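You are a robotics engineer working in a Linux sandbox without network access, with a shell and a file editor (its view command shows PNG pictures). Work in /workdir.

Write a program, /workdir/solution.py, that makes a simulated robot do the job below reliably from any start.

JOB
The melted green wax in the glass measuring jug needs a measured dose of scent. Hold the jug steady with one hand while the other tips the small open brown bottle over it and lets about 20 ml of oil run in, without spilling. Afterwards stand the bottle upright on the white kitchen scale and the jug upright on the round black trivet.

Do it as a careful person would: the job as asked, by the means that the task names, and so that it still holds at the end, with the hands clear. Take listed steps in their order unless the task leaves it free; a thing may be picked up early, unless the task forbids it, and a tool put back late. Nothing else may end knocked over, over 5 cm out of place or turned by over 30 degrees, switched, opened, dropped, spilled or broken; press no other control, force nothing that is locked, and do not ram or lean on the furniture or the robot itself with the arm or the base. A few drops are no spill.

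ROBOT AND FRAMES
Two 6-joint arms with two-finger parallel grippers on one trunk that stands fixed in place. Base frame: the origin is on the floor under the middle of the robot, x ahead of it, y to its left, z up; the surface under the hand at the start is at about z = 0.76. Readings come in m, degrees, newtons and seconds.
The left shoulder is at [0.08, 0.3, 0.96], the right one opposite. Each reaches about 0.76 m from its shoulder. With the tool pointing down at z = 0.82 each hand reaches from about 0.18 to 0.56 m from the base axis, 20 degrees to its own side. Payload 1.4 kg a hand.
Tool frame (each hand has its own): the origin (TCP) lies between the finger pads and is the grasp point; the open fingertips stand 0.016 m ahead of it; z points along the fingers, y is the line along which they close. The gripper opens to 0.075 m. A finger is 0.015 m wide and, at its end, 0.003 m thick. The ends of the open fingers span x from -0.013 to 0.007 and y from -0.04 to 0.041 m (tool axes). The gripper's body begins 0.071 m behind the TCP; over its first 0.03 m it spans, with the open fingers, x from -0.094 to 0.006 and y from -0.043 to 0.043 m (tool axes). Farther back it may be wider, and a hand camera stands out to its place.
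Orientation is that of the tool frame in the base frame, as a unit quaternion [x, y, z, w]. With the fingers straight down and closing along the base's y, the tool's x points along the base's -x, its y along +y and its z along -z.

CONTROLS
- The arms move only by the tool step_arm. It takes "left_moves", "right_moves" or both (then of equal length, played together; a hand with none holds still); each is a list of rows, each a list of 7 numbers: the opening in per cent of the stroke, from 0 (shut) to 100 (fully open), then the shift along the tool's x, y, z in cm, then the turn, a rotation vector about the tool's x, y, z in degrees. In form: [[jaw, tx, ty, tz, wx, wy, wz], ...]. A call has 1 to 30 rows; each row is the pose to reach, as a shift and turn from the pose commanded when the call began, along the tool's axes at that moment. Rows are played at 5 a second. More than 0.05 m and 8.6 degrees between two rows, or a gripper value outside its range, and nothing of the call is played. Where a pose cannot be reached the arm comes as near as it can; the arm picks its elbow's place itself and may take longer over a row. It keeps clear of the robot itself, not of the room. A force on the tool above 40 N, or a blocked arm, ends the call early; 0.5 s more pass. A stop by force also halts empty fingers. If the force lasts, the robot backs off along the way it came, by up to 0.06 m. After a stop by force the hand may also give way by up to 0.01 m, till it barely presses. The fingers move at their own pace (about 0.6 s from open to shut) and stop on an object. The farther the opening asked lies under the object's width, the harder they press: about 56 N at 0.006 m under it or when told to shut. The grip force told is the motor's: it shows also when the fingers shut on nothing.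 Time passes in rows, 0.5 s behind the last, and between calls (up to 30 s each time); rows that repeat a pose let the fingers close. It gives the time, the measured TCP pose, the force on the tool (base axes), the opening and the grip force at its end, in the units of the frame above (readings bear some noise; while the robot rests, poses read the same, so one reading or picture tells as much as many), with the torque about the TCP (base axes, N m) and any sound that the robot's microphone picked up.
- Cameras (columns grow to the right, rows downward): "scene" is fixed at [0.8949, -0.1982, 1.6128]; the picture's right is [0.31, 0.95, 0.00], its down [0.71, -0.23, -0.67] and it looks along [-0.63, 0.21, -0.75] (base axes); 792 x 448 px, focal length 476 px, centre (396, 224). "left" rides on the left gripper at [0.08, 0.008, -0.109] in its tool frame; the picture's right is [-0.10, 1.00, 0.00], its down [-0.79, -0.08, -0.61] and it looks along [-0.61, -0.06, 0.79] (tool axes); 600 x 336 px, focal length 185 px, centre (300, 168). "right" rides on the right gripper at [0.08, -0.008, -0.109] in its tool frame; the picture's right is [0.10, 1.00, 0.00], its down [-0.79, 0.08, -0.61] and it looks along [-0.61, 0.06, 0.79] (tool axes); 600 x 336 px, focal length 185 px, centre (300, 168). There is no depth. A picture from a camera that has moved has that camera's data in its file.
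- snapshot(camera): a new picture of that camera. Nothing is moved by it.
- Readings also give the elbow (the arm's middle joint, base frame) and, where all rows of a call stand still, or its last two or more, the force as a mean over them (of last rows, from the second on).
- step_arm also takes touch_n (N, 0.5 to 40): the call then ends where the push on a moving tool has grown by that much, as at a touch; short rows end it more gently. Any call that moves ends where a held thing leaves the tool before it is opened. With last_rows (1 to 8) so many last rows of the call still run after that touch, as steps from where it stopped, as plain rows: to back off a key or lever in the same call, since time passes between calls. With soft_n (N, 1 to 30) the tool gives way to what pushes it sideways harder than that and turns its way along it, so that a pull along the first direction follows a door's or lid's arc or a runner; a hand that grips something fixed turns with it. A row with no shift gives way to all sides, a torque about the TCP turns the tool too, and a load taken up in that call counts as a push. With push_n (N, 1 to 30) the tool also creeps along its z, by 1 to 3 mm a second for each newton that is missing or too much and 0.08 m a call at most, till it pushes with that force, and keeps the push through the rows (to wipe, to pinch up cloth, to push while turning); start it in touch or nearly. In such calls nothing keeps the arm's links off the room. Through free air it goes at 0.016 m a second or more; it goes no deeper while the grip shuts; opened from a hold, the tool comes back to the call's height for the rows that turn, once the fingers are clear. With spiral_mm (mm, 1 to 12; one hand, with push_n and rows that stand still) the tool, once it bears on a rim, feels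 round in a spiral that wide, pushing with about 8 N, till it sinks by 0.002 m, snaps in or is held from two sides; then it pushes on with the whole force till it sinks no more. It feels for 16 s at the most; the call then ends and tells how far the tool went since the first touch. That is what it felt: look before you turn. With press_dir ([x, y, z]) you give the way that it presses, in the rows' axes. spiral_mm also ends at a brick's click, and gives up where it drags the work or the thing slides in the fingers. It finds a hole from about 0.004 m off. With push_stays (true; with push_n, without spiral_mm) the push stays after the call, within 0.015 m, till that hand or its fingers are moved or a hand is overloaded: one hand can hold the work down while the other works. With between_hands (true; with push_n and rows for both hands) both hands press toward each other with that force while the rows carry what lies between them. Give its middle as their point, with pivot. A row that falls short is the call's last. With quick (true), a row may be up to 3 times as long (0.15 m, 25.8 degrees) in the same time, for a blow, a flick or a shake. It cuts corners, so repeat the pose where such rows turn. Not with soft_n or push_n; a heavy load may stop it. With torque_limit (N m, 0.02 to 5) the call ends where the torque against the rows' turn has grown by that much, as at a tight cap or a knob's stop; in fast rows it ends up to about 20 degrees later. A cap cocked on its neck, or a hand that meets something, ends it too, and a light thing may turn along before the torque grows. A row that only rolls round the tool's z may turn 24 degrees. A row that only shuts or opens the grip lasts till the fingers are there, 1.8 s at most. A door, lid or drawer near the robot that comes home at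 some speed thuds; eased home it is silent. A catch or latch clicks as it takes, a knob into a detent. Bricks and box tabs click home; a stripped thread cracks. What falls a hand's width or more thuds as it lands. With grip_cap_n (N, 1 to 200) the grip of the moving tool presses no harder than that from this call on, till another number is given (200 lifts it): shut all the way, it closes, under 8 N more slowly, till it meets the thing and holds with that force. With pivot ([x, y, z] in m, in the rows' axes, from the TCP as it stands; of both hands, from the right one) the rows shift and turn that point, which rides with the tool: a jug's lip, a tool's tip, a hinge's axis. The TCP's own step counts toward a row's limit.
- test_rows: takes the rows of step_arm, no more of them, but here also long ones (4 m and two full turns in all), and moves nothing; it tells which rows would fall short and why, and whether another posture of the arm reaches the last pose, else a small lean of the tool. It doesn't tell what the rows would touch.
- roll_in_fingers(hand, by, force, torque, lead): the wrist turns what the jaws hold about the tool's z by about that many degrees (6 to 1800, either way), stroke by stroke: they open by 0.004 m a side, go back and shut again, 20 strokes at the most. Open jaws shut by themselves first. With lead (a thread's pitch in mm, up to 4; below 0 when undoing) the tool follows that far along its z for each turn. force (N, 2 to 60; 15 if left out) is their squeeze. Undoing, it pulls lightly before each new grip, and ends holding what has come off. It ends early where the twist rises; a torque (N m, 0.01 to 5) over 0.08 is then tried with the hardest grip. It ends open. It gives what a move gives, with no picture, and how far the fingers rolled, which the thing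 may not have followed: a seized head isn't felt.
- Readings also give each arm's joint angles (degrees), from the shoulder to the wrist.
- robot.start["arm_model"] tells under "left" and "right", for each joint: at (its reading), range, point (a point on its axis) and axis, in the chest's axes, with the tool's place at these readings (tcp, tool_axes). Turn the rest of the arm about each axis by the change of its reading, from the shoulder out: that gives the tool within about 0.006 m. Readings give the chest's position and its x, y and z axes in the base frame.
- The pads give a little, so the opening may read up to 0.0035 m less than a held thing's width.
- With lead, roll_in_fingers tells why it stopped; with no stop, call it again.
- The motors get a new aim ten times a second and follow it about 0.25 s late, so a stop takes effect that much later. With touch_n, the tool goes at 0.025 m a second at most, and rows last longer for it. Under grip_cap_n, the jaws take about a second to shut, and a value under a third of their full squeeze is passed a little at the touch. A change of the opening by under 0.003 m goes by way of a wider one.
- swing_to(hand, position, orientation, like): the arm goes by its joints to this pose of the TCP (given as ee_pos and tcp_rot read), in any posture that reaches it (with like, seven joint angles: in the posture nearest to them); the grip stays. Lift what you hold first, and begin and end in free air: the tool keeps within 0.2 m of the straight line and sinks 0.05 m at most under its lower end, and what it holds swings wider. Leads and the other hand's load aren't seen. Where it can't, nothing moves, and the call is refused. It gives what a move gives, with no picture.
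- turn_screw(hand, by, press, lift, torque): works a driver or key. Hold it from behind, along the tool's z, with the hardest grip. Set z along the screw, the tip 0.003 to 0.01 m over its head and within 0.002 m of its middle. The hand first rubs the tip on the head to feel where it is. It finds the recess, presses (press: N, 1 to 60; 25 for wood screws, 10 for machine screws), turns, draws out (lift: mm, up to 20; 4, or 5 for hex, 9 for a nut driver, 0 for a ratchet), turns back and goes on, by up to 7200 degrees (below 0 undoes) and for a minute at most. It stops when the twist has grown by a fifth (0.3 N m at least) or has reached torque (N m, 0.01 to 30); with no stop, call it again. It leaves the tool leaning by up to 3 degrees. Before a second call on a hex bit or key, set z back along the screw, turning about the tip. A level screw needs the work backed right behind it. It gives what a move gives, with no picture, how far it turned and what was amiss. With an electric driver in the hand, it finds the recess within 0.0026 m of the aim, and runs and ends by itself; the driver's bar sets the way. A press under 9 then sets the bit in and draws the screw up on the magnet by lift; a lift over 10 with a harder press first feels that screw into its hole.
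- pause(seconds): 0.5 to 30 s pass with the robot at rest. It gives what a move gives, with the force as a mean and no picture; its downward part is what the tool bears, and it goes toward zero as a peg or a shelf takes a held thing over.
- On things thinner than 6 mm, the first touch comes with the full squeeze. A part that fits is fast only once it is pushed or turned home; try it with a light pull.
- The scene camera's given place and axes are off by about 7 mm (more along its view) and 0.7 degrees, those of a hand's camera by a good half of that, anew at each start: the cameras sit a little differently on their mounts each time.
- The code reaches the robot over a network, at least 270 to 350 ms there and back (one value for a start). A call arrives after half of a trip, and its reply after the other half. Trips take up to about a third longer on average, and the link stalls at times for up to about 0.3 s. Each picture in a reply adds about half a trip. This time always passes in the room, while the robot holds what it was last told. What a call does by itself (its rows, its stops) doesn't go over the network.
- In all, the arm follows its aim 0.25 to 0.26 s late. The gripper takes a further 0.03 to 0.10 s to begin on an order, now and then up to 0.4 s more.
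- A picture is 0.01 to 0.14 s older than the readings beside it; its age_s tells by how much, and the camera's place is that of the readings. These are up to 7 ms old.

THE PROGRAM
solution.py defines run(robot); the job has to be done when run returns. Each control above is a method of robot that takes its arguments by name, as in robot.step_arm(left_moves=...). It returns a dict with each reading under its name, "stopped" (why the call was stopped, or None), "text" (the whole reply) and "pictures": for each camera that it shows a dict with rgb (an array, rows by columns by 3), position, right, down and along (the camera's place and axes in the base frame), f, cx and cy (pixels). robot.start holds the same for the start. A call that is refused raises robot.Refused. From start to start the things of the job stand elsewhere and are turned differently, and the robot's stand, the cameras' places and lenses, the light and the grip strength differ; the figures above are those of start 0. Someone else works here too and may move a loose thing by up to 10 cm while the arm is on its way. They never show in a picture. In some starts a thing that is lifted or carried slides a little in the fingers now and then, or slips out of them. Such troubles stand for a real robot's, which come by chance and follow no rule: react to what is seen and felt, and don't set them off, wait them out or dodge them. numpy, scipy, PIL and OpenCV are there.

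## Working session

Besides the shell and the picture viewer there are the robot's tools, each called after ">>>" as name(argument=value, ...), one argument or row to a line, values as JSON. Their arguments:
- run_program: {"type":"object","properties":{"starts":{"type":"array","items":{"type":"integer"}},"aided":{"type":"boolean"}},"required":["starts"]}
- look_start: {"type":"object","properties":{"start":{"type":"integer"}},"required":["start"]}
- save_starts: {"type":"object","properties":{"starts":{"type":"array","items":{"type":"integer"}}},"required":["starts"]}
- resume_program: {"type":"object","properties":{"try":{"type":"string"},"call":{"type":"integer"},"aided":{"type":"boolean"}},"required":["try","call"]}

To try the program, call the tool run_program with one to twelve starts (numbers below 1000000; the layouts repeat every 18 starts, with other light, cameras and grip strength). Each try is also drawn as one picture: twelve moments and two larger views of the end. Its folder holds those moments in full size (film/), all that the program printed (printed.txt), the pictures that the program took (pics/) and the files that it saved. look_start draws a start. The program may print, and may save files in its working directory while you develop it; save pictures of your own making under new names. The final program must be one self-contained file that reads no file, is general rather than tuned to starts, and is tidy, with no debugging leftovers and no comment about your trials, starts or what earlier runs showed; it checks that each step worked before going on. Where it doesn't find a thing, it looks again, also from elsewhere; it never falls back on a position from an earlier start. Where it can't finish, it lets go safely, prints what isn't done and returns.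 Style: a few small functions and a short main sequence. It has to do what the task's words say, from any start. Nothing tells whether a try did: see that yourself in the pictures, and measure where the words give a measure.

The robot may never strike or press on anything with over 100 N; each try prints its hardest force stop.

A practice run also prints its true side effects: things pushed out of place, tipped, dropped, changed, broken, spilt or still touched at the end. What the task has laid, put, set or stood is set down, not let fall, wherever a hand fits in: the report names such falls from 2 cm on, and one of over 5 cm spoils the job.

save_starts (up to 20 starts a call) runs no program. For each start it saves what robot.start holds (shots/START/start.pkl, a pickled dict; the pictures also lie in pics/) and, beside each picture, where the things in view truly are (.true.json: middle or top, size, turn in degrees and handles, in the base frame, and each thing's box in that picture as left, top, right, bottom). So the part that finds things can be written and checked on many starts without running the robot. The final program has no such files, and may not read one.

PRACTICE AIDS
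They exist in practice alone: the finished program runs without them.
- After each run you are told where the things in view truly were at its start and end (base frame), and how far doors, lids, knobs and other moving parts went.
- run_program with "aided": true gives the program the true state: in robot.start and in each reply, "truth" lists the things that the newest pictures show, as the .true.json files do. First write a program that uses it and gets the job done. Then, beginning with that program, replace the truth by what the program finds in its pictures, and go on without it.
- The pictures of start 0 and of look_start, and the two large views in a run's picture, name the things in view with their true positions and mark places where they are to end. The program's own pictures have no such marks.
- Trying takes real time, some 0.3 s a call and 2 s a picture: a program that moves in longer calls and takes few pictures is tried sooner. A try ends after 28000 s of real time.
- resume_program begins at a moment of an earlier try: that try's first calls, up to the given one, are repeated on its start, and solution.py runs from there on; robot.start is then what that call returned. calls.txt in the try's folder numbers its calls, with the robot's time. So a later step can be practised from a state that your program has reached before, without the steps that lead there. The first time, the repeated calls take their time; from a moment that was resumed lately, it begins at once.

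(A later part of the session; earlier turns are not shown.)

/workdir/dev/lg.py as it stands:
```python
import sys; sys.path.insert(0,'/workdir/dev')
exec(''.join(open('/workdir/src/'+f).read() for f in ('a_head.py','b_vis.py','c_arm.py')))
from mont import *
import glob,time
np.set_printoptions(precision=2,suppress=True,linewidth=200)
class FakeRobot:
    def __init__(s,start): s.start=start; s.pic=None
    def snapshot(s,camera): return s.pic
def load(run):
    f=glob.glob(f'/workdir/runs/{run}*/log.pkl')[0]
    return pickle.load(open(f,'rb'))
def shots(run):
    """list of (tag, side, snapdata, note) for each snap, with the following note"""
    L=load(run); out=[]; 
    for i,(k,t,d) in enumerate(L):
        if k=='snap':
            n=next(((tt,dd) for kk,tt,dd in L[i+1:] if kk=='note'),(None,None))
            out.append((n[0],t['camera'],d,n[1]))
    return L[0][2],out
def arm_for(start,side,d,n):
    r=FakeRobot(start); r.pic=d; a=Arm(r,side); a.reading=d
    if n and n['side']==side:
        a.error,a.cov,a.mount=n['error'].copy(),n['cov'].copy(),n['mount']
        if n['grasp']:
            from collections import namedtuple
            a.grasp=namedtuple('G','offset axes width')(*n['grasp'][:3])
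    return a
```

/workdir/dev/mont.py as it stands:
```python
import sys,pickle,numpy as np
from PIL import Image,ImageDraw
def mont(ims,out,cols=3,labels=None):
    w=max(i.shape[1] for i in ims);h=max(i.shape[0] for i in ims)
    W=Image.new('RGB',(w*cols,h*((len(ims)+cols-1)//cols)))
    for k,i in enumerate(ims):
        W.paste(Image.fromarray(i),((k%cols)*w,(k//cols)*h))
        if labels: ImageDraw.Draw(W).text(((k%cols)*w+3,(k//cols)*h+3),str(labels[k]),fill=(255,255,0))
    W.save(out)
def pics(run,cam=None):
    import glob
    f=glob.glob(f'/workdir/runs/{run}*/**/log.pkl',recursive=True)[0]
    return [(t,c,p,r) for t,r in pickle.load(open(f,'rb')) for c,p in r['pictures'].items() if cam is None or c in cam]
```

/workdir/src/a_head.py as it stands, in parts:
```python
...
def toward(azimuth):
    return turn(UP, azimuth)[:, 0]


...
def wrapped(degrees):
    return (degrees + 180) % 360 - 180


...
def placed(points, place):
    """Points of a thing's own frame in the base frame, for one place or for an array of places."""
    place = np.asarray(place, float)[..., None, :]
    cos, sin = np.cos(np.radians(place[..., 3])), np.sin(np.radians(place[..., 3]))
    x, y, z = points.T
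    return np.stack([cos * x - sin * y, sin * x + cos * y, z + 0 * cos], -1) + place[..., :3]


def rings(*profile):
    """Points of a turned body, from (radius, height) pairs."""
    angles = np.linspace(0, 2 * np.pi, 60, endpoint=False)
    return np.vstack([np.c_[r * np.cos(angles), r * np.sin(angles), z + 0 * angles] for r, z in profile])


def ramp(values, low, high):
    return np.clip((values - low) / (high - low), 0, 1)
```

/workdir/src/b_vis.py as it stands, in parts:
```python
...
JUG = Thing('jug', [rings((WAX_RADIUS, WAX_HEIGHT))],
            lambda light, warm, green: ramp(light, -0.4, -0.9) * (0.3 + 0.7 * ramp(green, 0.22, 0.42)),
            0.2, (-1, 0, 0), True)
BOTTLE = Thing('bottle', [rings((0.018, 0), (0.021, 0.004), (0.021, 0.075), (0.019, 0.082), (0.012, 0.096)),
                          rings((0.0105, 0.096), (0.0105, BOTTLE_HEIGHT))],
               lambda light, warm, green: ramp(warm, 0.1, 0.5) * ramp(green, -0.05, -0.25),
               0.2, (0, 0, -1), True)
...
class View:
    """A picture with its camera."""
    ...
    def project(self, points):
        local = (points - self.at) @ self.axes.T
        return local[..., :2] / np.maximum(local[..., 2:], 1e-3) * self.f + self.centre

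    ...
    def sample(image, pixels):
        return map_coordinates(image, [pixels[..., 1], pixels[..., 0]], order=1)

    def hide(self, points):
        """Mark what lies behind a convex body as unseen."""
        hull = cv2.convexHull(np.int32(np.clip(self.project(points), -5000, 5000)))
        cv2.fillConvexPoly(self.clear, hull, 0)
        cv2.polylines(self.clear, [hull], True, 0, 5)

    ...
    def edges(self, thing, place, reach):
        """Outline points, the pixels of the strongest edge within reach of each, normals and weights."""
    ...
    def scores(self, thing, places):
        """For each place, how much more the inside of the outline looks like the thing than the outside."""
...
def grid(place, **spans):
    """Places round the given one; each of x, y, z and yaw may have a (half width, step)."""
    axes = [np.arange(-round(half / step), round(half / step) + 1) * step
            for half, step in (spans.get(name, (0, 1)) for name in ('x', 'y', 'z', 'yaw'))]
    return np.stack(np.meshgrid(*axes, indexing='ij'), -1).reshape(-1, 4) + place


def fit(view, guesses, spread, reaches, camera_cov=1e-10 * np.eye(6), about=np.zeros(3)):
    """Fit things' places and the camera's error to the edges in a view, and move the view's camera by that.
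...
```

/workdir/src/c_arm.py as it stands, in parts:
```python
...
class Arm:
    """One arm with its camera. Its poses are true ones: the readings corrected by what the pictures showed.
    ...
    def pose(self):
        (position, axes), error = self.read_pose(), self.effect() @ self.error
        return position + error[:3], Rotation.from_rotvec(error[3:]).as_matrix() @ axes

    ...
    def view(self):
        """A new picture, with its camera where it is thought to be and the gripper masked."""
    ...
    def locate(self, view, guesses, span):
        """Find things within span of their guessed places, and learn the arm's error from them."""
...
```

>>> run_program(
  starts=[19,29],
  aided=true,
)

```text
start 19: the program ran to its end; ended at 407 s after 289 calls; force stops 0; side effects: none; picture: runs/011_start19/film.png
truly, at the start (base frame, m): glass measuring jug middle [0.413, 0.156, 0.809], turned -84.0 degrees; fragrance oil bottle middle [0.462, -0.169, 0.816], turned 118.0 degrees; kitchen scale pan top [0.548, -0.3, 0.778], turned -90.0 degrees; trivet top [0.445, -0.03, 0.778], turned -90.0 degrees; kitchen scale tare button middle [0.444, -0.355, 0.779], slid to -0.0 (shut 0.0, open 0.002); kitchen scale middle [0.53, -0.3, 0.769], turned -90.0 degrees; lid middle [0.48, -0.45, 0.768], turned -90.0 degrees; trivet middle [0.445, -0.03, 0.769], turned -90.0 degrees; candle lighter middle [0.395, -0.67, 0.774], turned -90.0 degrees; lighter button middle [0.395, -0.643, 0.79], slid to -0.0 (shut 0.0, open 0.004); spoon middle [0.47, 0.62, 0.769], turned 5.0 degrees; craft stick middle [0.72, 0.435, 0.761], turned -92.0 degrees; craft stick middle [0.732, 0.424, 0.761], turned -91.0 degrees; craft stick middle [0.747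, 0.441, 0.761], turned -90.0 degrees; candle wick middle [0.718, -0.066, 0.828]; spoon rest middle [0.725, -0.47, 0.774], turned -6.0 degrees
truly, at the end (base frame, m): glass measuring jug middle [0.385, 0.128, 0.809], turned -77.0 degrees; fragrance oil bottle middle [0.557, -0.302, 0.834], turned 100.0 degrees; kitchen scale pan top [0.548, -0.3, 0.778], turned -90.0 degrees; trivet top [0.445, -0.03, 0.778], turned -90.0 degrees; kitchen scale tare button middle [0.444, -0.355, 0.779], slid to -0.0 (shut 0.0, open 0.002); kitchen scale middle [0.53, -0.3, 0.769], turned -90.0 degrees; lid middle [0.48, -0.45, 0.768], turned -90.0 degrees; trivet middle [0.445, -0.03, 0.769], turned -90.0 degrees; candle lighter middle [0.395, -0.67, 0.774], turned -90.0 degrees; candle wick middle [0.718, -0.066, 0.828]; spoon middle [0.47, 0.62, 0.769], turned 5.0 degrees; lighter button middle [0.395, -0.643, 0.79], slid to -0.0 (shut 0.0, open 0.004); spoon rest middle [0.725, -0.47, 0.774], turned -6.0 degrees; wicked paper cup middle [0.746, -0.058, 0.804], turned -50.0 degrees; sponge middle [0.475, -0.68, 0.776]; craft stick middle [0.72, 0.435, 0.761], turned -92.0 degrees
truly, parts that move: kitchen scale tare button slides from 0 (shut) to 2 (open) mm: -0 at the start, -0 to -0 on the way, -0 at the end; lighter button slides from 0 (shut) to 4 (open) mm: -0 at the start, -0 to -0 on the way, -0 at the end
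grasp 0.068 0.085 -44 tcp [68.9  0.3 85.4] F 57.0 w 0.0121 0.0121 tilt 1.0 1.0 drop 2 1
grasp 0.074 0.085 -44 tcp [73.3 -0.1 84.1] F 57.5 w 0.0121 0.0121 tilt 1.0 1.0 drop 2 2
grasp 0.068 0.08 -44 tcp [67.4 -0.2 78.8] F 56.7 w 0.0118 0.0118 tilt 0.0 1.0 drop 1 1
grasp 0.068 0.09 -44 tcp [68.3  1.2 90.1] F 57.0 w 0.0122 0.0122 tilt 1.0 0.0 drop 2 1
grasp 0.068 0.085 -56 tcp [69.1 -1.5 85.6] F 57.2 w 0.012 0.012 tilt 0.0 2.0 drop 1 2
grasp 0.074 0.085 -56 tcp [74.3  0.6 82.2] F 57.2 w 0.0123 0.0123 tilt 1.0 2.0 drop 2 3
grasp 0.068 0.08 -56 tcp [67.   0.  79.1] F 57.1 w 0.012 0.012 tilt 1.0 2.0 drop 2 2
grasp 0.068 0.09 -56 tcp [67.3 -0.3 89.2] F 57.1 w 0.0122 0.0122 tilt 1.0 1.0 drop 3 2
grasp 0.064 0.086 -56 tcp [63.8  0.4 86.4] F 57.0 w 0.0121 0.0121 tilt 1.0 1.0 drop 2 1
grasp 0.068 0.085 0 tcp [75.3 -3.1 90.4] F 56.7 w 0.0123 0.0123 tilt 18.0 20.0 drop 15 17
grasp 0.066 0.088 20 tcp [ 81.5  -8.5 117.2] F 43.4 w 0.0 0.0 tilt 0.0 0.0 drop 36 38

start 29: the program ran to its end; ended at 423 s after 286 calls; force stops 0; side effects: none; picture: runs/011_start29/film.png
truly, at the start (base frame, m): glass measuring jug middle [0.453, 0.213, 0.809], turned -81.0 degrees; fragrance oil bottle middle [0.424, -0.11, 0.816], turned -116.0 degrees; kitchen scale pan top [0.498, -0.25, 0.778], turned -90.0 degrees; trivet top [0.461, 0.021, 0.778], turned -6.0 degrees; kitchen scale tare button middle [0.394, -0.305, 0.779], slid to -0.0 (shut 0.0, open 0.002); kitchen scale middle [0.48, -0.25, 0.769], turned -90.0 degrees; lid middle [0.43, -0.4, 0.768], turned -90.0 degrees; candle lighter middle [0.345, -0.62, 0.774], turned -90.0 degrees; trivet middle [0.461, 0.021, 0.769], turned -6.0 degrees; lighter button middle [0.345, -0.593, 0.79], slid to -0.0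 (shut 0.0, open 0.004); spoon rest middle [0.675, -0.42, 0.774], turned -6.0 degrees; sponge middle [0.425, -0.63, 0.776]; craft stick middle [0.67, 0.485, 0.761], turned -92.0 degrees; craft stick middle [0.682, 0.474, 0.761], turned -91.0 degrees; craft stick middle [0.697, 0.491, 0.761], turned -90.0 degrees; craft stick middle [0.712, 0.469, 0.761], turned -88.0 degrees
truly, at the end (base frame, m): glass measuring jug middle [0.475, 0.214, 0.809], turned -70.0 degrees; fragrance oil bottle middle [0.502, -0.25, 0.834], turned -136.0 degrees; kitchen scale pan top [0.498, -0.25, 0.778], turned -90.0 degrees; trivet top [0.461, 0.021, 0.778], turned -6.0 degrees; kitchen scale tare button middle [0.394, -0.305, 0.779], slid to -0.0 (shut 0.0, open 0.002); kitchen scale middle [0.48, -0.25, 0.769], turned -90.0 degrees; lid middle [0.43, -0.4, 0.768], turned -90.0 degrees; trivet middle [0.461, 0.021, 0.769], turned -6.0 degrees; candle lighter middle [0.345, -0.62, 0.774], turned -90.0 degrees; candle wick middle [0.668, -0.016, 0.828]; lighter button middle [0.345, -0.593, 0.79], slid to -0.0 (shut 0.0, open 0.004); spoon rest middle [0.675, -0.42, 0.774], turned -6.0 degrees; craft stick middle [0.67, 0.485, 0.761], turned -92.0 degrees; craft stick middle [0.682, 0.474, 0.761], turned -91.0 degrees; wicked paper cup middle [0.696, -0.008, 0.804], turned -50.0 degrees; spoon middle [0.42, 0.67, 0.769], turned 5.0 degrees
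truly, parts that move: kitchen scale tare button slides from 0 (shut) to 2 (open) mm: -0 at the start, -0 to -0 on the way, -0 at the end; lighter button slides from 0 (shut) to 4 (open) mm: -0 at the start, -0 to -0 on the way, -0 at the end
grasp 0.068 0.085 -44 tcp [65.9 -0.  83.4] F 52.4 w 0.012 0.0119 tilt 1.0 2.0 drop 4 3
grasp 0.074 0.085 -44 tcp [72.3 -0.4 84.2] F 52.4 w 0.0121 0.0121 tilt 2.0 2.0 drop 4 4
grasp 0.068 0.08 -44 tcp [65.6  0.5 77.5] F 51.6 w 0.0111 0.0111 tilt 0.0 1.0 drop 2 2
grasp 0.068 0.09 -44 tcp [65.6  0.1 89. ] F 52.1 w 0.012 0.012 tilt 2.0 1.0 drop 4 1
grasp 0.068 0.085 -56 tcp [66.5  2.5 83.9] F 52.2 w 0.0115 0.0116 tilt 10.0 9.0 drop 9 9
grasp 0.074 0.085 -56 tcp [73.5  0.7 84.4] F 51.7 w 0.0122 0.0122 tilt 1.0 2.0 drop 3 2
grasp 0.068 0.08 -56 tcp [67.1 -0.6 77.5] F 51.8 w 0.011 0.011 tilt 1.0 2.0 drop 3 3
grasp 0.068 0.09 -56 tcp [67.9  0.7 89.5] F 52.4 w 0.012 0.012 tilt 0.0 1.0 drop 3 1
grasp 0.064 0.086 -56 tcp [63.7 -0.1 84.5] F 52.0 w 0.012 0.0119 tilt 2.0 2.0 drop 4 2
grasp 0.068 0.085 0 tcp [67.6 -0.1 84.5] F 52.2 w 0.0119 0.012 tilt 7.0 15.0 drop 9 15
grasp 0.066 0.088 20 tcp [66.5 -1.9 85. ] F 52.3 w 0.0124 0.0124 tilt 8.0 7.0 drop 8 7
```

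```bash
cd /workdir
cat > /tmp/a.py <<'E'
exec(open('/workdir/dev/lg.py').read())
ims=[]
for r in ('011_start19','011_start29'):
    start,S=shots(r)
    ims+=[S[-2][2]['pictures']['right']['rgb'],S[-1][2]['pictures']['right']['rgb']]
    ims+=[S[-4][2]['pictures']['right']['rgb'],S[-6][2]['pictures']['right']['rgb']]
mont(ims,'/tmp/m.png',2)
E
python3 /tmp/a.py
```

```text
(no output)
```

View /tmp/m.png

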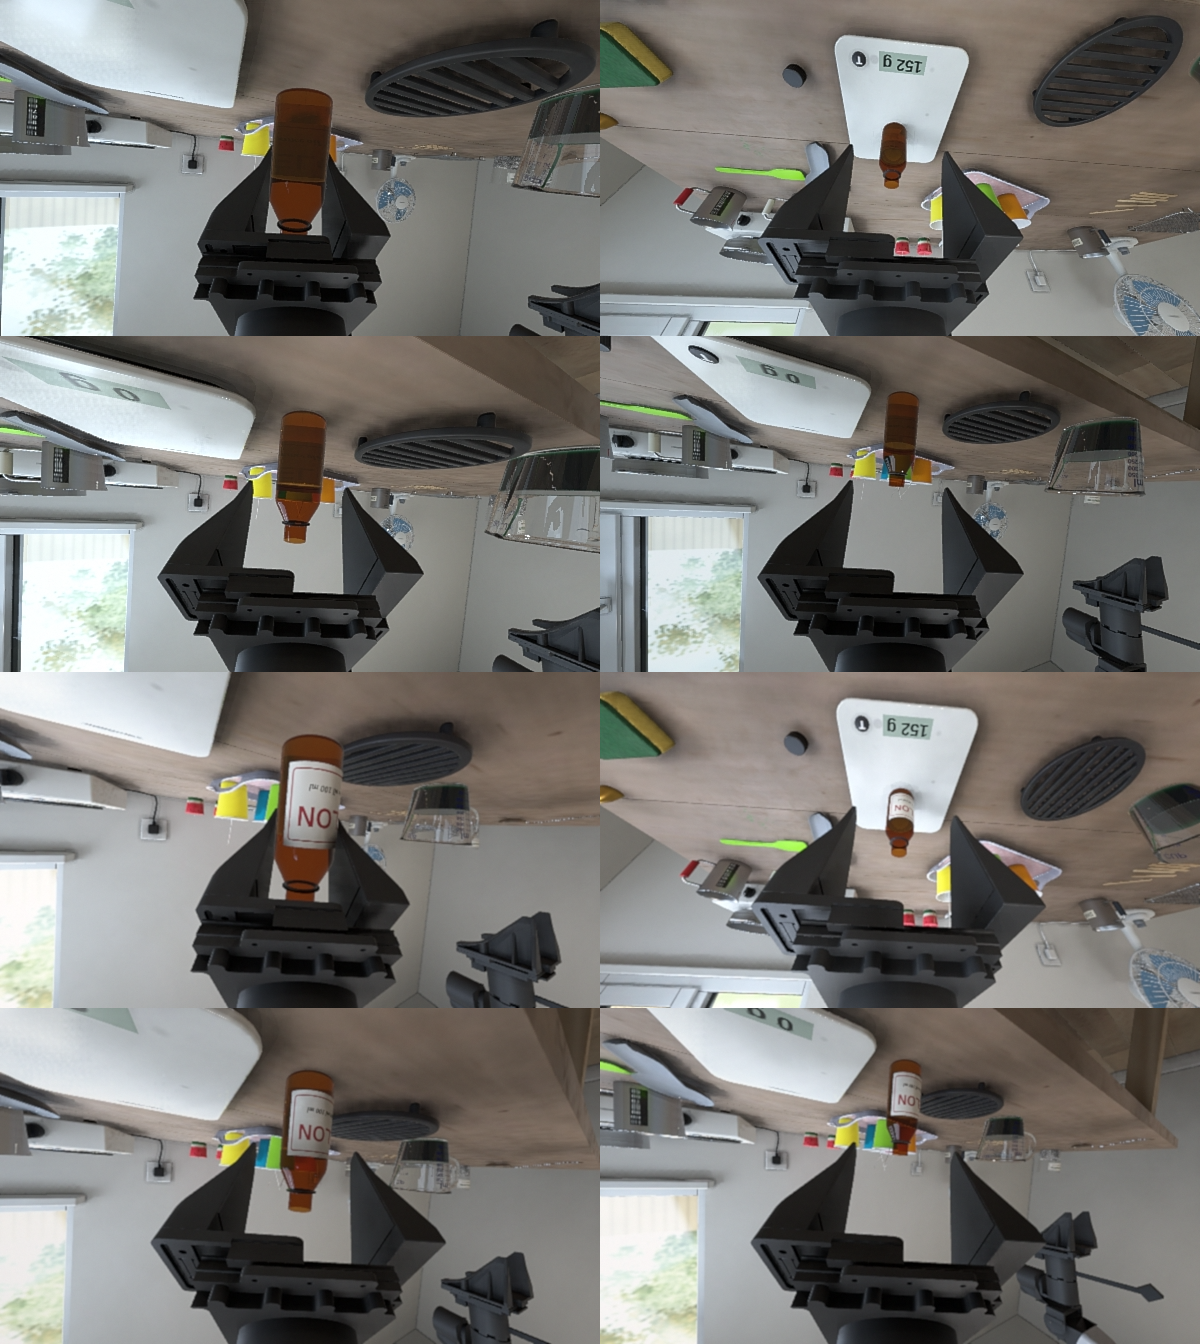

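```bash
cd /workdir
cat > /tmp/a.py <<'E'
exec(open('/workdir/dev/lg.py').read())
start,S=shots('009')
sel=[33,34,35,36,37,39,55,65,72,83]
mont([S[i][2]['pictures']['right']['rgb'][:240] for i in sel],'/tmp/m.png',2,[S[i][0] for i in sel])
E
python3 /tmp/a.py
```

```text
(no output)
```

View /tmp/m.png

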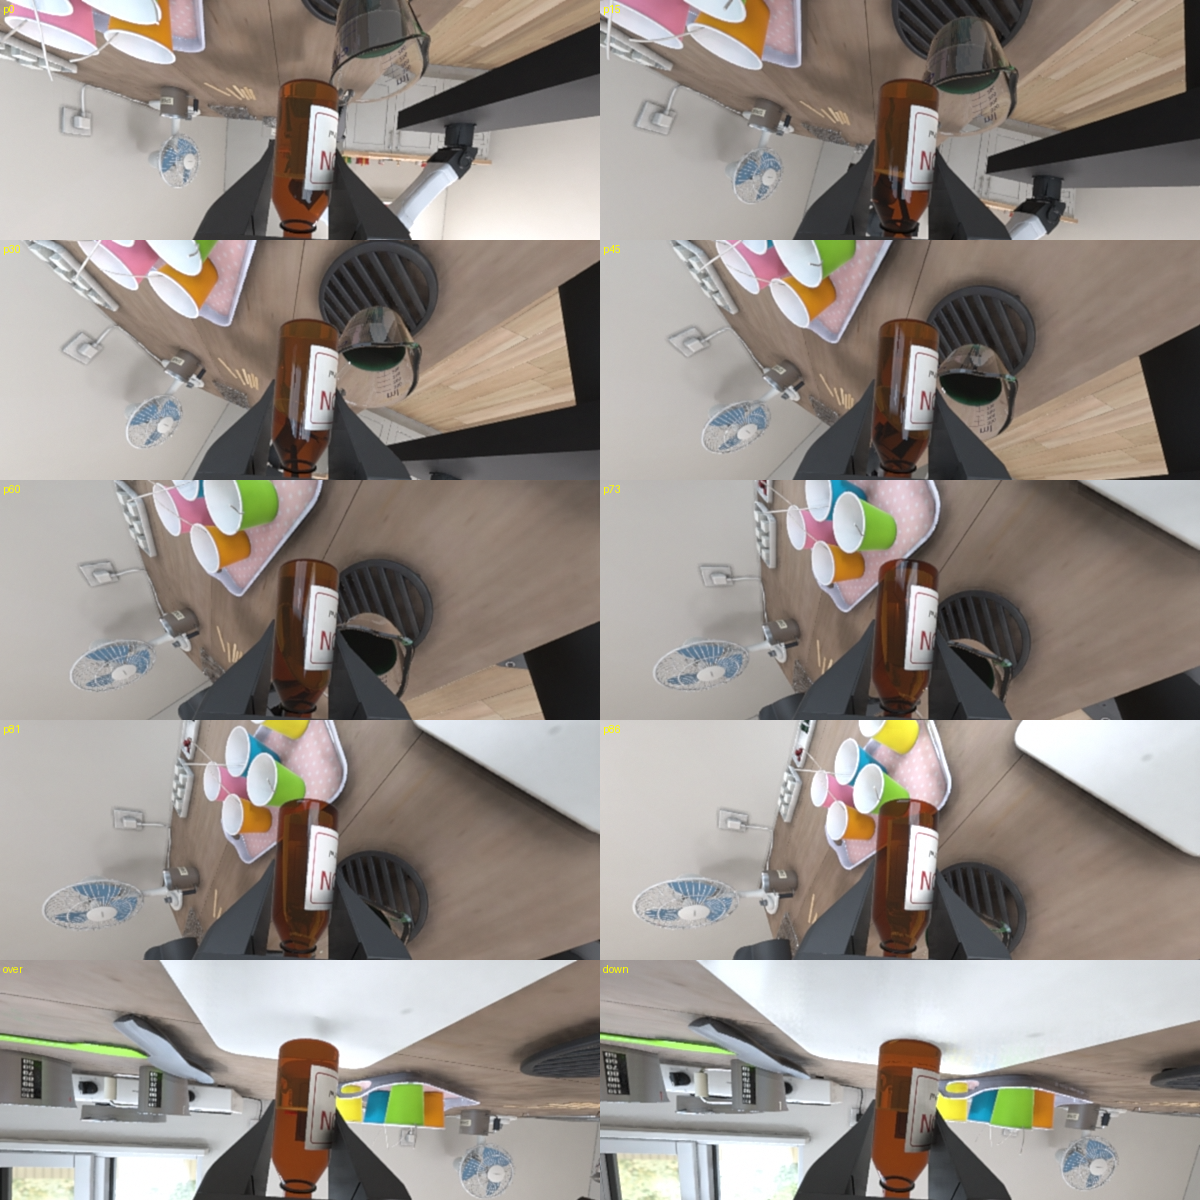

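```bash
cd /workdir; cat > /tmp/a.py <<'E'
exec(open('/workdir/dev/lg.py').read())
ims=[];lab=[]
def show(run,idx):
    start,S=shots(run)
    for i in idx:
        tag,side,d,n=S[i]; a=arm_for(start,side,d,n); v=a.view(); o=tplaces(d['truth'])
        f=a.locate(v,[(JUG,o['jug'])],0.03)
        if not f: print('none',run,i); continue
        jug=np.r_[f['jug'][:3],o['jug'][3]]
        c=v.project(jug[:3]+[0,0,.06]); k=4; x0,y0=int(c[0])-60,max(0,int(c[1])-60)
        im=cv2.resize(np.uint8(v.rgb[y0:y0+120,x0:x0+120]),None,fx=k,fy=k,interpolation=cv2.INTER_CUBIC)
        P=np.array([[-.062,0,.097],[-.044,0,.055],[.051,0,.098],[.0925,0,.075],[.08,0,.09],[.06,0,.09],[.0925,0,.05],[.075,0,.03]])
        for p in v.project(placed(P,jug)): cv2.circle(im,tuple(np.int32((p-[x0,y0]+.5)*k)),2,(255,0,0),-1)
        ims.append(im); lab.append(f'{run} {i}')
def tplaces(T):
    o={}
    for t in T:
        if t['name']=='glass measuring jug': o['jug']=np.r_[np.array([*t['centre'][:2],0.76])+0.0195*toward(t['yaw']),wrapped(t['yaw']+180)]
    return o
show('009',[1,2,3,11,28]); show('010',[1,2]); show('011_start19',[1,2])
mont(ims,'/tmp/m.png',3,lab)
E
python3 /tmp/a.py
```

```text
(no output)
```

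View /tmp/m.png

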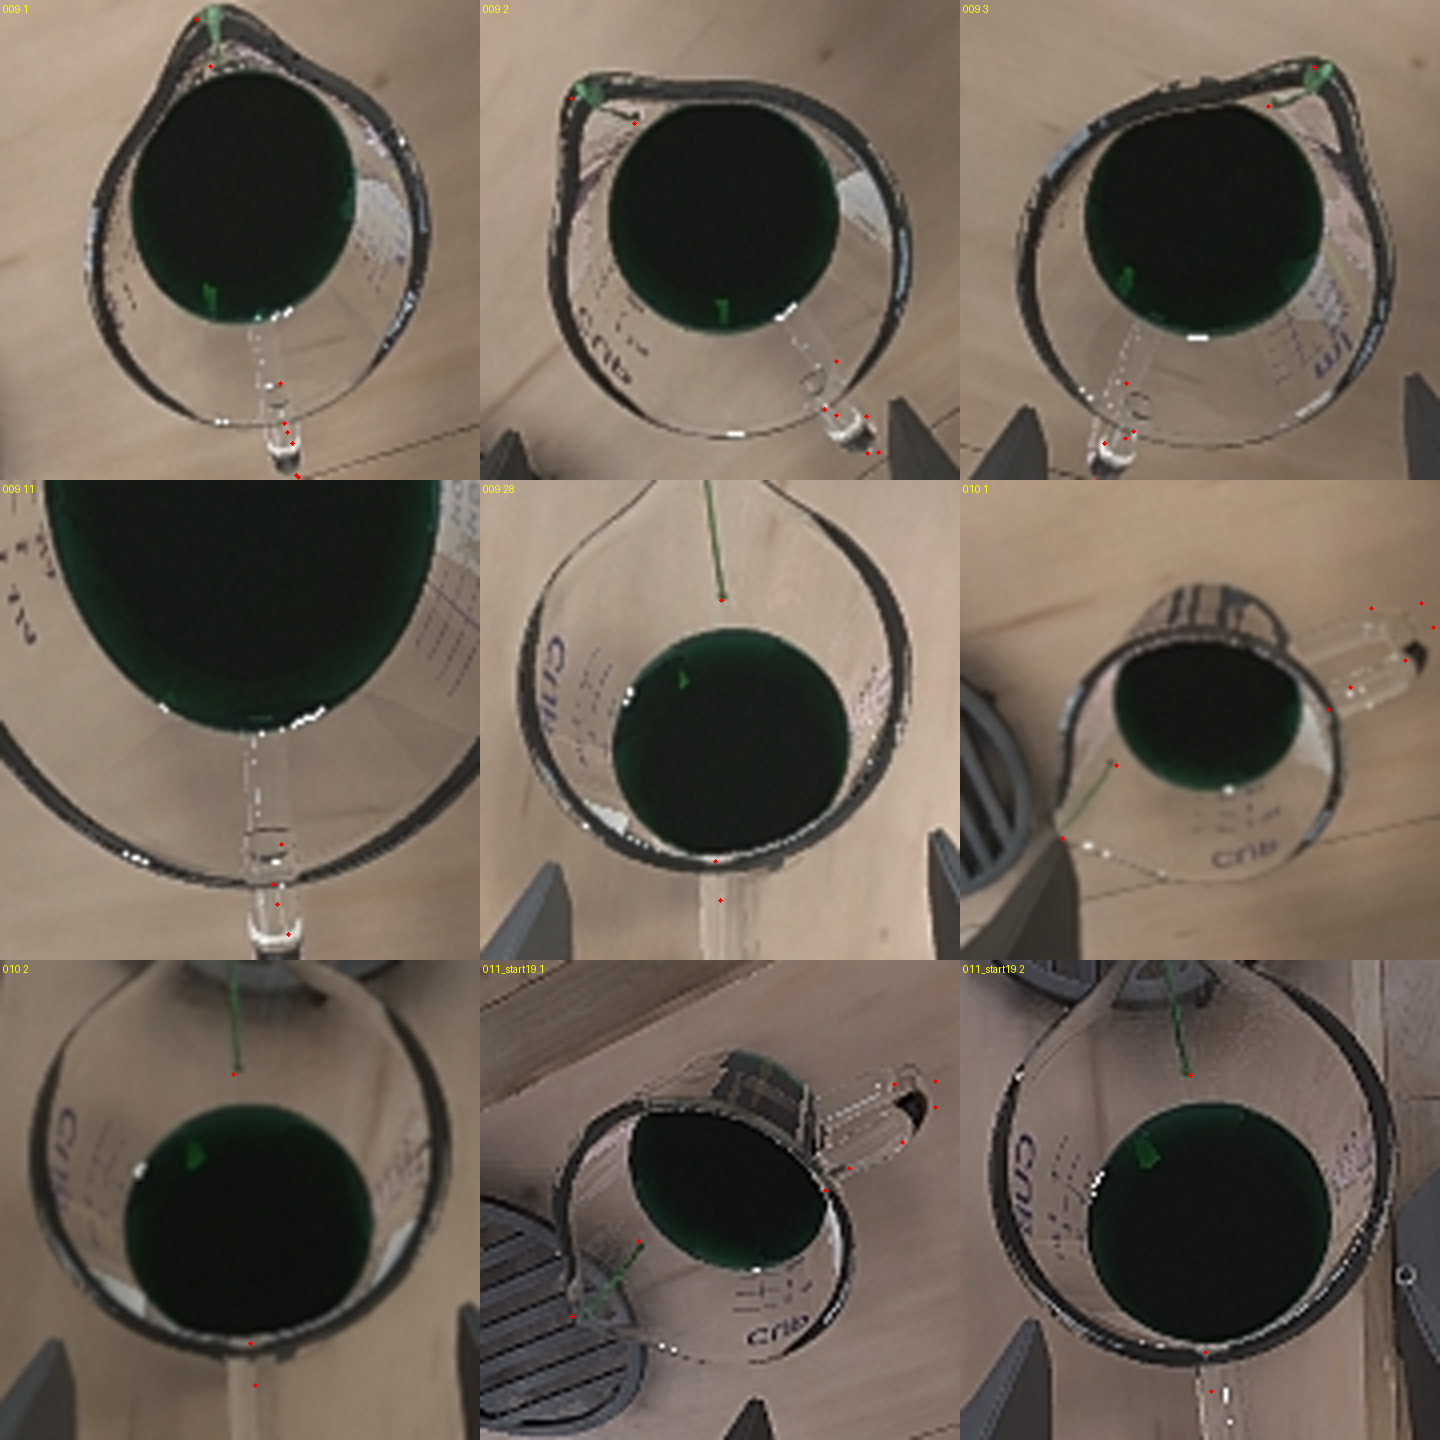

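```bash
cd /workdir; cat > dev/hd.py <<'E'
exec(open('/workdir/dev/lg.py').read())
import os
def tj(T):
    for t in T:
        if t['name']=='glass measuring jug' and t.get('tilt',0)<1 and t['centre'][2]<.812: return np.r_[np.array([*t['centre'][:2],0.76])+0.0195*toward(t['yaw']),wrapped(t['yaw']+180)]
def data():
    out=[]
    for run in ['009','010','011_start19','011_start29']:
        start,S=shots(run)
        for i,(tag,side,d,n) in enumerate(S):
            o=tj(d['truth'])
            if o is None or d[side+'_grip_width']<.07 or n is None or n['side']!=side or (run[:3]!='009' and side=='left' and i>4): continue
            a=arm_for(start,side,d,n); v=a.view(); f=a.locate(v,[(JUG,o)],0.03)
            if f: out.append((f'{run} {i} {side}',v,np.r_[f['jug'][:3],o[3]]))
    import json
    for k in range(36):
        st=pickle.load(open(f'/workdir/shots/{k}/start.pkl','rb'))
        T=json.load(open(glob.glob(f'/workdir/shots/{k}/pics/*scene.true.json')[0])); T=T if isinstance(T,list) else T.get('things',T)
        o=tj(T)
        a=Arm(FakeRobot(st),'left'); a.robot.pic=st; v=a.view(); f=a.locate(v,[(JUG,o)],0.03)
        if f: out.append((f'shot {k}',v,np.r_[f['jug'][:3],o[3]]))
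    return out
if __name__=='__main__':
    D=data(); pickle.dump([(n,v.__dict__,j) for n,v,j in D],open('/tmp/hd.pkl','wb')); print(len(D),[n for n,_,_ in D])
E
python3 dev/hd.py
cat > /tmp/a.py <<'E'
exec(open('/workdir/dev/lg.py').read())
D=[]
for n,d,j in pickle.load(open('/tmp/hd.pkl','rb')):
    v=View.__new__(View); v.__dict__=d; D.append((n,v,j))
DRIP=np.linspace([-.046,0,.059],[-.061,0,.097],14)
CORNER=np.array([[.084,0,.083],[.086,0,.079],[.081,0,.085]])
def cues(v,jug):
    places=grid(np.r_[jug[:3],0],yaw=(180,2))[:-1]
    red,green,_=np.moveaxis(np.log(cv2.GaussianBlur(v.rgb,(0,0),.6)+15),2,0)
    def ridge(image,points,gap):
        px=[v.project(placed(points+[0,s*gap,0],places)) for s in (0,-1,1)]
        mid,l,r=(v.sample(image,p) for p in px); seen=np.prod([v.sample(v.clear,p) for p in px],0)
        return (np.clip(mid-np.maximum(l,r),0,None)*seen)
    return places[:,3],np.minimum(ridge(green-red,DRIP,.006),.15).mean(1)/.15,np.minimum(ridge(-red,DRIP,.005),.3).mean(1)/.3,np.minimum(ridge(-red,CORNER,.014),.6).mean(1)/.6
for n,v,j in D:
    az,*C=cues(v,j); C.append(C[0]+.3*C[1]+.3*C[2]); d=np.abs(wrapped(az-j[3]))
    print('%-22s az %4.0f'%(n,j[3]),' | '.join('%4.0f %.2f %.2f'%(wrapped(az[c.argmax()]-j[3]),c[d<10].max(),c[d>20].max()) for c in C))
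E
python3 /tmp/a.py
```

```text
30 ['009 0 left', '009 1 left', '009 2 left', '009 3 left', '009 11 left', '009 12 left', '009 27 left', '009 28 left', '009 29 left', '010 0 left', '010 1 left', '010 2 left', '010 3 left', '010 4 left', '011_start19 0 left', '011_start19 1 left', '011_start29 0 left', '011_start29 1 left', 'shot 0', 'shot 5', 'shot 10', 'shot 14', 'shot 16', 'shot 17', 'shot 18', 'shot 23', 'shot 28', 'shot 32', 'shot 34', 'shot 35']
009 0 left             az   -6   -4 0.88 0.10 |   -8 0.38 0.16 |   -2 0.33 0.11 |   -4 0.96 0.11
009 1 left             az   -6   -4 0.78 0.10 |   -8 0.38 0.16 |   -2 0.40 0.12 |   -2 0.88 0.11
009 2 left             az   -6   -2 0.37 0.07 |    0 0.37 0.14 |  -10 0.00 0.05 |   -2 0.42 0.09
009 3 left             az   -6   -2 0.57 0.11 |    2 0.41 0.19 |    0 0.71 0.06 |   -2 0.76 0.12
009 11 left            az   -6  176 0.00 0.10 |   94 0.00 0.16 |    0 0.73 0.07 |    0 0.22 0.12
009 12 left            az   -6 -180 0.00 0.12 |   82 0.00 0.27 |   -2 0.38 0.34 |  -86 0.11 0.18
009 27 left            az  101  175 0.00 0.09 |  -95 0.00 0.40 |    3 0.09 0.08 |  -95 0.03 0.15
009 28 left            az  101   -1 0.53 0.17 |   -1 0.92 0.35 |    3 0.71 0.48 |   -1 1.01 0.27
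009 29 left            az  101   -1 0.60 0.38 | -171 0.64 1.00 |   57 0.74 0.82 |   -1 1.01 0.68
010 0 left             az   99 -131 0.17 0.51 | -131 0.27 0.81 |   -3 0.68 0.44 | -131 0.45 0.76
010 1 left             az   99 -131 0.16 0.47 | -131 0.26 0.85 |   -1 0.69 0.51 | -131 0.44 0.72
010 2 left             az   99   -3 0.82 0.07 | -171 0.18 0.42 | -173 0.67 1.00 |   -3 1.07 0.42
010 3 left             az   99   -3 0.67 0.11 |  169 0.10 0.41 |   -3 0.69 0.16 |   -3 0.90 0.19
010 4 left             az   99   -3 0.36 0.18 | -173 0.04 1.00 |    1 0.70 0.12 |   -3 0.57 0.42
011_start19 0 left     az   96    2 0.83 0.25 | -156 0.16 0.42 |    6 0.67 0.50 |    4 0.99 0.32
011_start19 1 left     az   96    2 0.86 0.22 | -156 0.15 0.34 |    6 0.67 0.45 |    2 1.02 0.29
011_start29 0 left     az   99   -3 0.15 0.14 | -119 0.21 0.41 |   -3 0.62 0.48 |   -3 0.40 0.27
011_start29 1 left     az   99 -129 0.15 0.15 | -129 0.22 0.48 |   -3 0.60 0.46 |   -3 0.39 0.30
shot 0                 az   14  -78 0.33 0.37 |    0 0.73 0.61 | -112 0.00 0.33 |  -78 0.48 0.56
shot 5                 az   93   -5 0.12 0.03 |   -9 0.47 0.23 |   35 0.00 0.05 |   -7 0.23 0.09
shot 10                az   38  -68 0.19 0.38 |  -70 0.61 0.75 |    2 0.75 0.15 |  -70 0.36 0.58
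shot 14                az   -6    8 0.34 0.13 |   56 0.21 0.33 |  -84 0.00 0.73 |    6 0.40 0.22
shot 16                az  -51   21 0.50 0.60 |   -3 0.48 0.23 |  -71 0.00 0.22 |   19 0.60 0.64
shot 17                az  -42   18 0.35 0.17 |   16 0.16 0.22 |  -60 0.00 0.15 |   18 0.37 0.21
shot 18                az   14  -72 0.38 0.41 |  -72 0.50 0.54 | -112 0.00 0.17 |  -72 0.53 0.60
shot 23                az   93  -87 0.07 0.08 |  -15 0.22 0.34 |   37 0.00 0.06 |  -15 0.11 0.11
shot 28                az   38  -82 0.22 0.47 |  -80 0.67 0.99 |    2 0.84 0.10 |  -82 0.53 0.61
shot 32                az   -6    8 0.33 0.19 |  -10 0.36 0.39 |  -84 0.00 0.39 |    8 0.37 0.26
shot 34                az  -51   -5 0.49 0.27 |   17 0.37 0.25 |   91 0.00 0.12 |   -5 0.60 0.30
shot 35                az  -42   -2 0.32 0.14 |   12 0.14 0.20 |  -44 0.00 0.28 |   -2 0.32 0.19
```

```bash
cd /workdir; cat > /tmp/a.py <<'E'
exec(open('/workdir/dev/lg.py').read())
D=[]
for n,d,j in pickle.load(open('/tmp/hd.pkl','rb')):
    v=View.__new__(View); v.__dict__=d; D.append((n,v,j))
DRIP=np.linspace([-.046,0,.059],[-.061,0,.097],14)
CORNER=np.array([[.084,0,.083],[.086,0,.079],[.081,0,.085]])
def cues(v,jug):
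    places=grid(np.r_[jug[:3],0],yaw=(180,2))[:-1]
    v.hide(placed(rings((.04,.044),(.035,.004)),jug))
    red,green,blue=np.moveaxis(np.log(cv2.GaussianBlur(v.rgb,(0,0),.6)+15),2,0)
    def ridge(image,points,offs,full):
        px=[v.project(placed(points+o,places)) for o in [0]+offs]
        mid,*rest=(v.sample(image,p) for p in px); seen=np.prod([v.sample(v.clear,p) for p in px],0)
        return (ramp(mid-np.max(rest,0),0,full)*seen).mean(1)
    return places[:,3],ridge(2*green-red-blue,DRIP,[[0,.007,0],[0,-.007,0]],.2),ridge(-red,CORNER,[[0,.014,0],[0,-.014,0],[.016,0,0],[-.016,0,0]],.6)
for n,v,j in D:
    az,*C=cues(v,j); C.append(C[0]+.4*C[1]); d=np.abs(wrapped(az-j[3]))
    el=np.degrees(np.arctan2(np.linalg.norm((v.at-j[:3])[:2]),v.at[2]-j[2]-.06))
    print('%-22s az %4.0f obl %2.0f'%(n,j[3],el),' | '.join('%4.0f %.2f %.2f'%(wrapped(az[c.argmax()]-j[3]),c[d<10].max(),c[d>20].max()) for c in C))
E
python3 /tmp/a.py
```

```text
009 0 left             az   -6 obl 20   -2 0.53 0.10 |   -2 0.26 0.07 |   -2 0.63 0.10
009 1 left             az   -6 obl 20   -2 0.52 0.10 |   -2 0.33 0.07 |   -2 0.65 0.10
009 2 left             az   -6 obl 19   -2 0.43 0.04 |   80 0.00 0.03 |   -2 0.43 0.05
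009 3 left             az   -6 obl 20   -4 0.57 0.19 |    0 0.65 0.05 |   -2 0.71 0.19
009 11 left            az   -6 obl  8 -100 0.00 0.15 |    0 0.73 0.02 |    0 0.29 0.15
009 12 left            az   -6 obl 14 -100 0.00 0.22 |    0 0.35 0.34 | -100 0.14 0.22
009 27 left            az  101 obl 24 -103 0.00 0.09 |  -79 0.00 0.08 | -103 0.00 0.09
009 28 left            az  101 obl 22   -1 0.79 0.06 |    3 0.71 0.48 |   -1 1.05 0.21
009 29 left            az  101 obl 31   -1 0.57 0.05 |   -1 0.67 0.15 |   -1 0.84 0.07
010 0 left             az   99 obl 26   -1 0.34 0.03 |   -3 0.67 0.27 |   -1 0.60 0.13
010 1 left             az   99 obl 26   -1 0.35 0.05 |   -1 0.68 0.31 |   -1 0.62 0.14
010 2 left             az   99 obl 23   -3 0.92 0.06 |   -3 0.67 0.63 |   -3 1.18 0.25
010 3 left             az   99 obl 30   -3 0.71 0.05 |    1 0.67 0.09 |   -3 0.97 0.05
010 4 left             az   99 obl 34   -3 0.36 0.07 |   -3 0.63 0.11 |   -3 0.61 0.07
011_start19 0 left     az   96 obl 30    4 0.91 0.06 |    6 0.67 0.28 |    4 1.12 0.12
011_start19 1 left     az   96 obl 30    2 0.96 0.06 |    6 0.67 0.25 |    4 1.15 0.10
011_start29 0 left     az   99 obl 27   -3 0.29 0.04 |   -3 0.62 0.26 |   -3 0.53 0.10
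011_start29 1 left     az   99 obl 27   -1 0.28 0.06 |   -3 0.60 0.26 |   -1 0.50 0.12
shot 0                 az   14 obl 29    6 0.41 0.06 | -112 0.00 0.33 |    6 0.41 0.14
shot 5                 az   93 obl 39   -3 0.27 0.03 |   35 0.00 0.02 |   -3 0.27 0.03
shot 10                az   38 obl 31    0 0.30 0.05 |    2 0.74 0.05 |    0 0.56 0.05
shot 14                az   -6 obl 34 -100 0.00 0.10 |  -84 0.00 0.73 |  -84 0.00 0.30
shot 16                az  -51 obl 33 -105 0.00 0.06 |   89 0.00 0.11 |   87 0.00 0.09
shot 17                az  -42 obl 36 -102 0.00 0.07 |  -60 0.00 0.15 |  -60 0.00 0.08
shot 18                az   14 obl 27    4 0.63 0.06 | -118 0.00 0.14 |    4 0.63 0.07
shot 23                az   93 obl 39   -3 0.26 0.03 |   37 0.00 0.02 |   -3 0.26 0.03
shot 28                az   38 obl 31    2 0.45 0.06 |    2 0.83 0.02 |    2 0.78 0.06
shot 32                az   -6 obl 33    6 0.12 0.07 |  -84 0.00 0.39 |  -84 0.12 0.16
shot 34                az  -51 obl 33   89 0.00 0.11 |   91 0.00 0.10 |   89 0.00 0.12
shot 35                az  -42 obl 37  -74 0.00 0.05 |  -60 0.00 0.16 |  -60 0.00 0.07
```

```bash
cd /workdir
cat > /tmp/a.py <<'E'
exec(open('/workdir/dev/lg.py').read())
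Ls=pickle.load(open('/workdir/dev/layouts.pkl','rb'))
for k,o in (Ls.items() if isinstance(Ls,dict) else enumerate(Ls)):
    if k>17: break
    d=lambda a,b:np.linalg.norm((o[a]-o[b])[:2])
    print(k,'jug',o['jug'][[0,1,3]],'bottle',o['bottle'][:2],'trivet',o['trivet'][:2],'scale',o['scale'][:2],'jb %.2f jt %.2f bt %.2f'%(d('jug','bottle'),d('jug','trivet'),d('bottle','trivet')))
E
python3 /tmp/a.py
```

```text
0 jug [ 0.36  0.23 14.  ] bottle [0.46 0.04] trivet [ 0.33 -0.01] scale [ 0.43 -0.25] jb 0.22 jt 0.24 bt 0.15
1 jug [ 0.42  0.14 96.  ] bottle [ 0.46 -0.17] trivet [ 0.45 -0.03] scale [ 0.53 -0.3 ] jb 0.31 jt 0.17 bt 0.14
2 jug [  0.44   0.2  126.  ] bottle [ 0.54 -0.18] trivet [ 0.45 -0.03] scale [ 0.48 -0.3 ] jb 0.39 jt 0.23 bt 0.17
3 jug [  0.51   0.22 -68.  ] bottle [ 0.5  -0.17] trivet [ 0.46 -0.01] scale [ 0.53 -0.3 ] jb 0.39 jt 0.24 bt 0.16
4 jug [ 0.46  0.2  76.  ] bottle [ 0.54 -0.09] trivet [ 0.4  -0.03] scale [ 0.48 -0.3 ] jb 0.30 jt 0.24 bt 0.16
5 jug [ 0.45  0.31 93.  ] bottle [0.47 0.03] trivet [ 0.34 -0.06] scale [ 0.43 -0.25] jb 0.28 jt 0.39 bt 0.16
6 jug [  0.53   0.22 -89.  ] bottle [ 0.47 -0.16] trivet [ 0.46 -0.02] scale [ 0.53 -0.3 ] jb 0.38 jt 0.25 bt 0.14
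7 jug [  0.48   0.25 116.  ] bottle [ 0.45 -0.17] trivet [0.43 0.01] scale [ 0.48 -0.3 ] jb 0.42 jt 0.25 bt 0.18
8 jug [   0.53    0.23 -175.  ] bottle [ 0.56 -0.05] trivet [ 0.43 -0.  ] scale [ 0.53 -0.25] jb 0.28 jt 0.25 bt 0.15
9 jug [  0.48   0.19 126.  ] bottle [0.53 0.08] trivet [0.38 0.01] scale [ 0.48 -0.2 ] jb 0.12 jt 0.21 bt 0.16
10 jug [ 0.4   0.24 38.  ] bottle [0.47 0.03] trivet [0.34 0.02] scale [ 0.43 -0.25] jb 0.23 jt 0.23 bt 0.12
11 jug [ 0.46  0.19 99.  ] bottle [ 0.42 -0.11] trivet [0.46 0.02] scale [ 0.48 -0.25] jb 0.31 jt 0.17 bt 0.14
12 jug [ 0.51  0.3  32.  ] bottle [0.54 0.01] trivet [ 0.38 -0.03] scale [ 0.48 -0.25] jb 0.30 jt 0.36 bt 0.17
13 jug [ 0.47  0.18 -5.  ] bottle [ 0.52 -0.04] trivet [0.38 0.03] scale [ 0.48 -0.2 ] jb 0.22 jt 0.18 bt 0.15
14 jug [ 0.41  0.25 -6.  ] bottle [ 0.45 -0.12] trivet [0.46 0.02] scale [ 0.48 -0.25] jb 0.37 jt 0.23 bt 0.14
15 jug [ 0.47  0.32 48.  ] bottle [ 0.53 -0.07] trivet [0.38 0.05] scale [ 0.48 -0.2 ] jb 0.39 jt 0.28 bt 0.19
16 jug [  0.42   0.25 -51.  ] bottle [0.52 0.01] trivet [0.38 0.03] scale [ 0.48 -0.25] jb 0.26 jt 0.22 bt 0.15
17 jug [  0.44   0.26 -42.  ] bottle [ 0.45 -0.11] trivet [0.52 0.07] scale [ 0.53 -0.25] jb 0.37 jt 0.21 bt 0.19
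```

```bash
cd /workdir; cat > /tmp/a.py <<'E'
exec(open('/workdir/dev/lg.py').read())
def inhand(a,dbg=None):
    view,(position,axes)=a.view(),a.pose()
    foot,facing=position+axes@a.grasp.offset,axes@a.grasp.axes
    at,cam=view.at,view.axes
    view.at,view.axes=(at-foot)@facing,cam@facing
    places=grid([0,0,-.02,0],x=(.012,.004),z=(.04,.002))
    sc=view.scores(BOTTLE,places); guess=places[sc.argmax()]
    cov=np.diag(np.r_[[1e-4]*3,np.radians([1,6,.3])]**2)
    (place,),(share,),err,_=fit(view,[(BOTTLE,guess)],[.006,.003,.006,0],(7,5,3,2,2),cov,(position-foot)@facing)
    R=cam.T@view.axes; newfoot=at+R@(place[:3]-view.at)
    tcp=(position-newfoot)@R
    if dbg is not None:
        im=cv2.resize(np.uint8(view.rgb[50:240,230:380]),None,fx=2,fy=2); pts,px,n,w=view.edges(BOTTLE,place,2)
        for p,ww in zip(view.project(placed(pts,place)),w): cv2.circle(im,tuple(np.int32((p-[230,50]+.5)*2)),1,(0,255,0) if ww>.5 else (255,0,0),-1)
        dbg.append(im)
    return sc.max(),guess,share,tcp*1000,Rotation.from_matrix(facing.T@R).as_rotvec(degrees=True)
ims=[]
for run,idx in (('009',[10,33,34,35,36,37,38,39,47,55,59,65,72,75,83]),('011_start19',[-2]),('011_start29',[-2])):
    start,S=shots(run)
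    for i in idx:
        tag,side,d,n=S[i]; a=arm_for(start,side,d,n); t=time.time()
        s,g,sh,tcp,rot=inhand(a,ims); print(run,tag,'score %.2f'%s,g[:3]*1000,'share %.2f'%sh,'tcp',tcp,'rot',rot,'| was',-a.grasp.offset@a.grasp.axes*1000,'%.2fs'%(time.time()-t))
mont(ims[0:15:2]+ims[15:],'/tmp/m.png',5)
E
python3 /tmp/a.py
```

```text
009 lifted score 0.68 [ 8.  0. -4.] share 0.86 tcp [-1.97  0.27 49.9 ] rot [ 0.01  1.85 -0.  ] | was [-1.39 -0.25 50.03] 0.35s
009 p0 score 0.63 [ 4.  0. -4.] share 0.74 tcp [-2.55 -0.67 50.5 ] rot [ 0.39  1.45 -0.01] | was [-1.39 -0.25 50.03] 0.40s
009 p15 score 0.56 [ 4.  0. -4.] share 0.82 tcp [-4.77 -0.86 51.45] rot [ 0.78  2.37 -0.  ] | was [-1.39 -0.25 50.03] 0.34s
009 p30 score 0.55 [12.  0. -8.] share 0.77 tcp [-5.16 -1.09 53.38] rot [ 0.63 -4.19 -0.  ] | was [-1.39 -0.25 50.03] 0.36s
009 p45 score 0.56 [ 8.  0. -4.] share 0.72 tcp [-3.57 -1.04 53.08] rot [ 0.16 -5.57 -0.01] | was [-1.39 -0.25 50.03] 0.37s
009 p60 score 0.48 [ 4.  0. -6.] share 0.72 tcp [-5.3  -0.83 53.  ] rot [ 0.49 -1.24 -0.01] | was [-1.39 -0.25 50.03] 0.38s
009 p70 score 0.44 [ 4.  0. -6.] share 0.71 tcp [-3.38 -1.59 52.2 ] rot [ 0.03  1.43 -0.01] | was [-1.39 -0.25 50.03] 0.31s
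009 p73 score 0.41 [ 4.  0. -6.] share 0.72 tcp [-3.23 -1.07 52.01] rot [ 0.07  1.07 -0.01] | was [-1.39 -0.25 50.03] 0.33s
009 p77 score 0.44 [ 4.  0. -6.] share 0.70 tcp [-3.49 -0.88 52.22] rot [ 0.42  0.82 -0.  ] | was [-1.39 -0.25 50.03] 0.33s
009 p81 score 0.43 [ 8.  0. -6.] share 0.79 tcp [-2.74 -1.04 52.17] rot [ 0.13 -0.53 -0.  ] | was [-1.39 -0.25 50.03] 0.29s
009 p83 score 0.44 [ 8.  0. -4.] share 0.78 tcp [-3.39 -0.95 52.17] rot [ 0.43 -0.2  -0.  ] | was [-1.39 -0.25 50.03] 0.32s
009 p86 score 0.43 [ 8.  0. -4.] share 0.80 tcp [-2.97 -1.47 52.4 ] rot [ 0.06 -1.72 -0.  ] | was [-1.39 -0.25 50.03] 0.34s
009 over score 0.65 [ 8.  0. -4.] share 0.84 tcp [-3.13  0.25 50.39] rot [-0.25  2.13 -0.  ] | was [-1.39 -0.25 50.03] 0.37s
009 down score 0.65 [ 8.  0. -4.] share 0.88 tcp [-2.89  0.08 50.37] rot [-0.27  2.52 -0.  ] | was [-1.39 -0.25 50.03] 0.38s
009 down score 0.69 [ 8.  0. -4.] share 0.84 tcp [-4.11 -0.03 50.04] rot [-0.14  8.12 -0.  ] | was [-1.39 -0.25 50.03] 0.30s
011_start19 lifted score 0.71 [ 4.  0. -4.] share 0.94 tcp [ 1.4  -0.35 53.28] rot [-0.13  1.98  0.  ] | was [ 2.22 -0.25 52.99] 0.29s
011_start29 lifted score 0.72 [ 4.  0. -4.] share 0.69 tcp [ 0.61 -0.56 57.38] rot [ 0.1  -1.84 -0.01] | was [ 1.92 -1.39 56.4 ] 0.37s
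```

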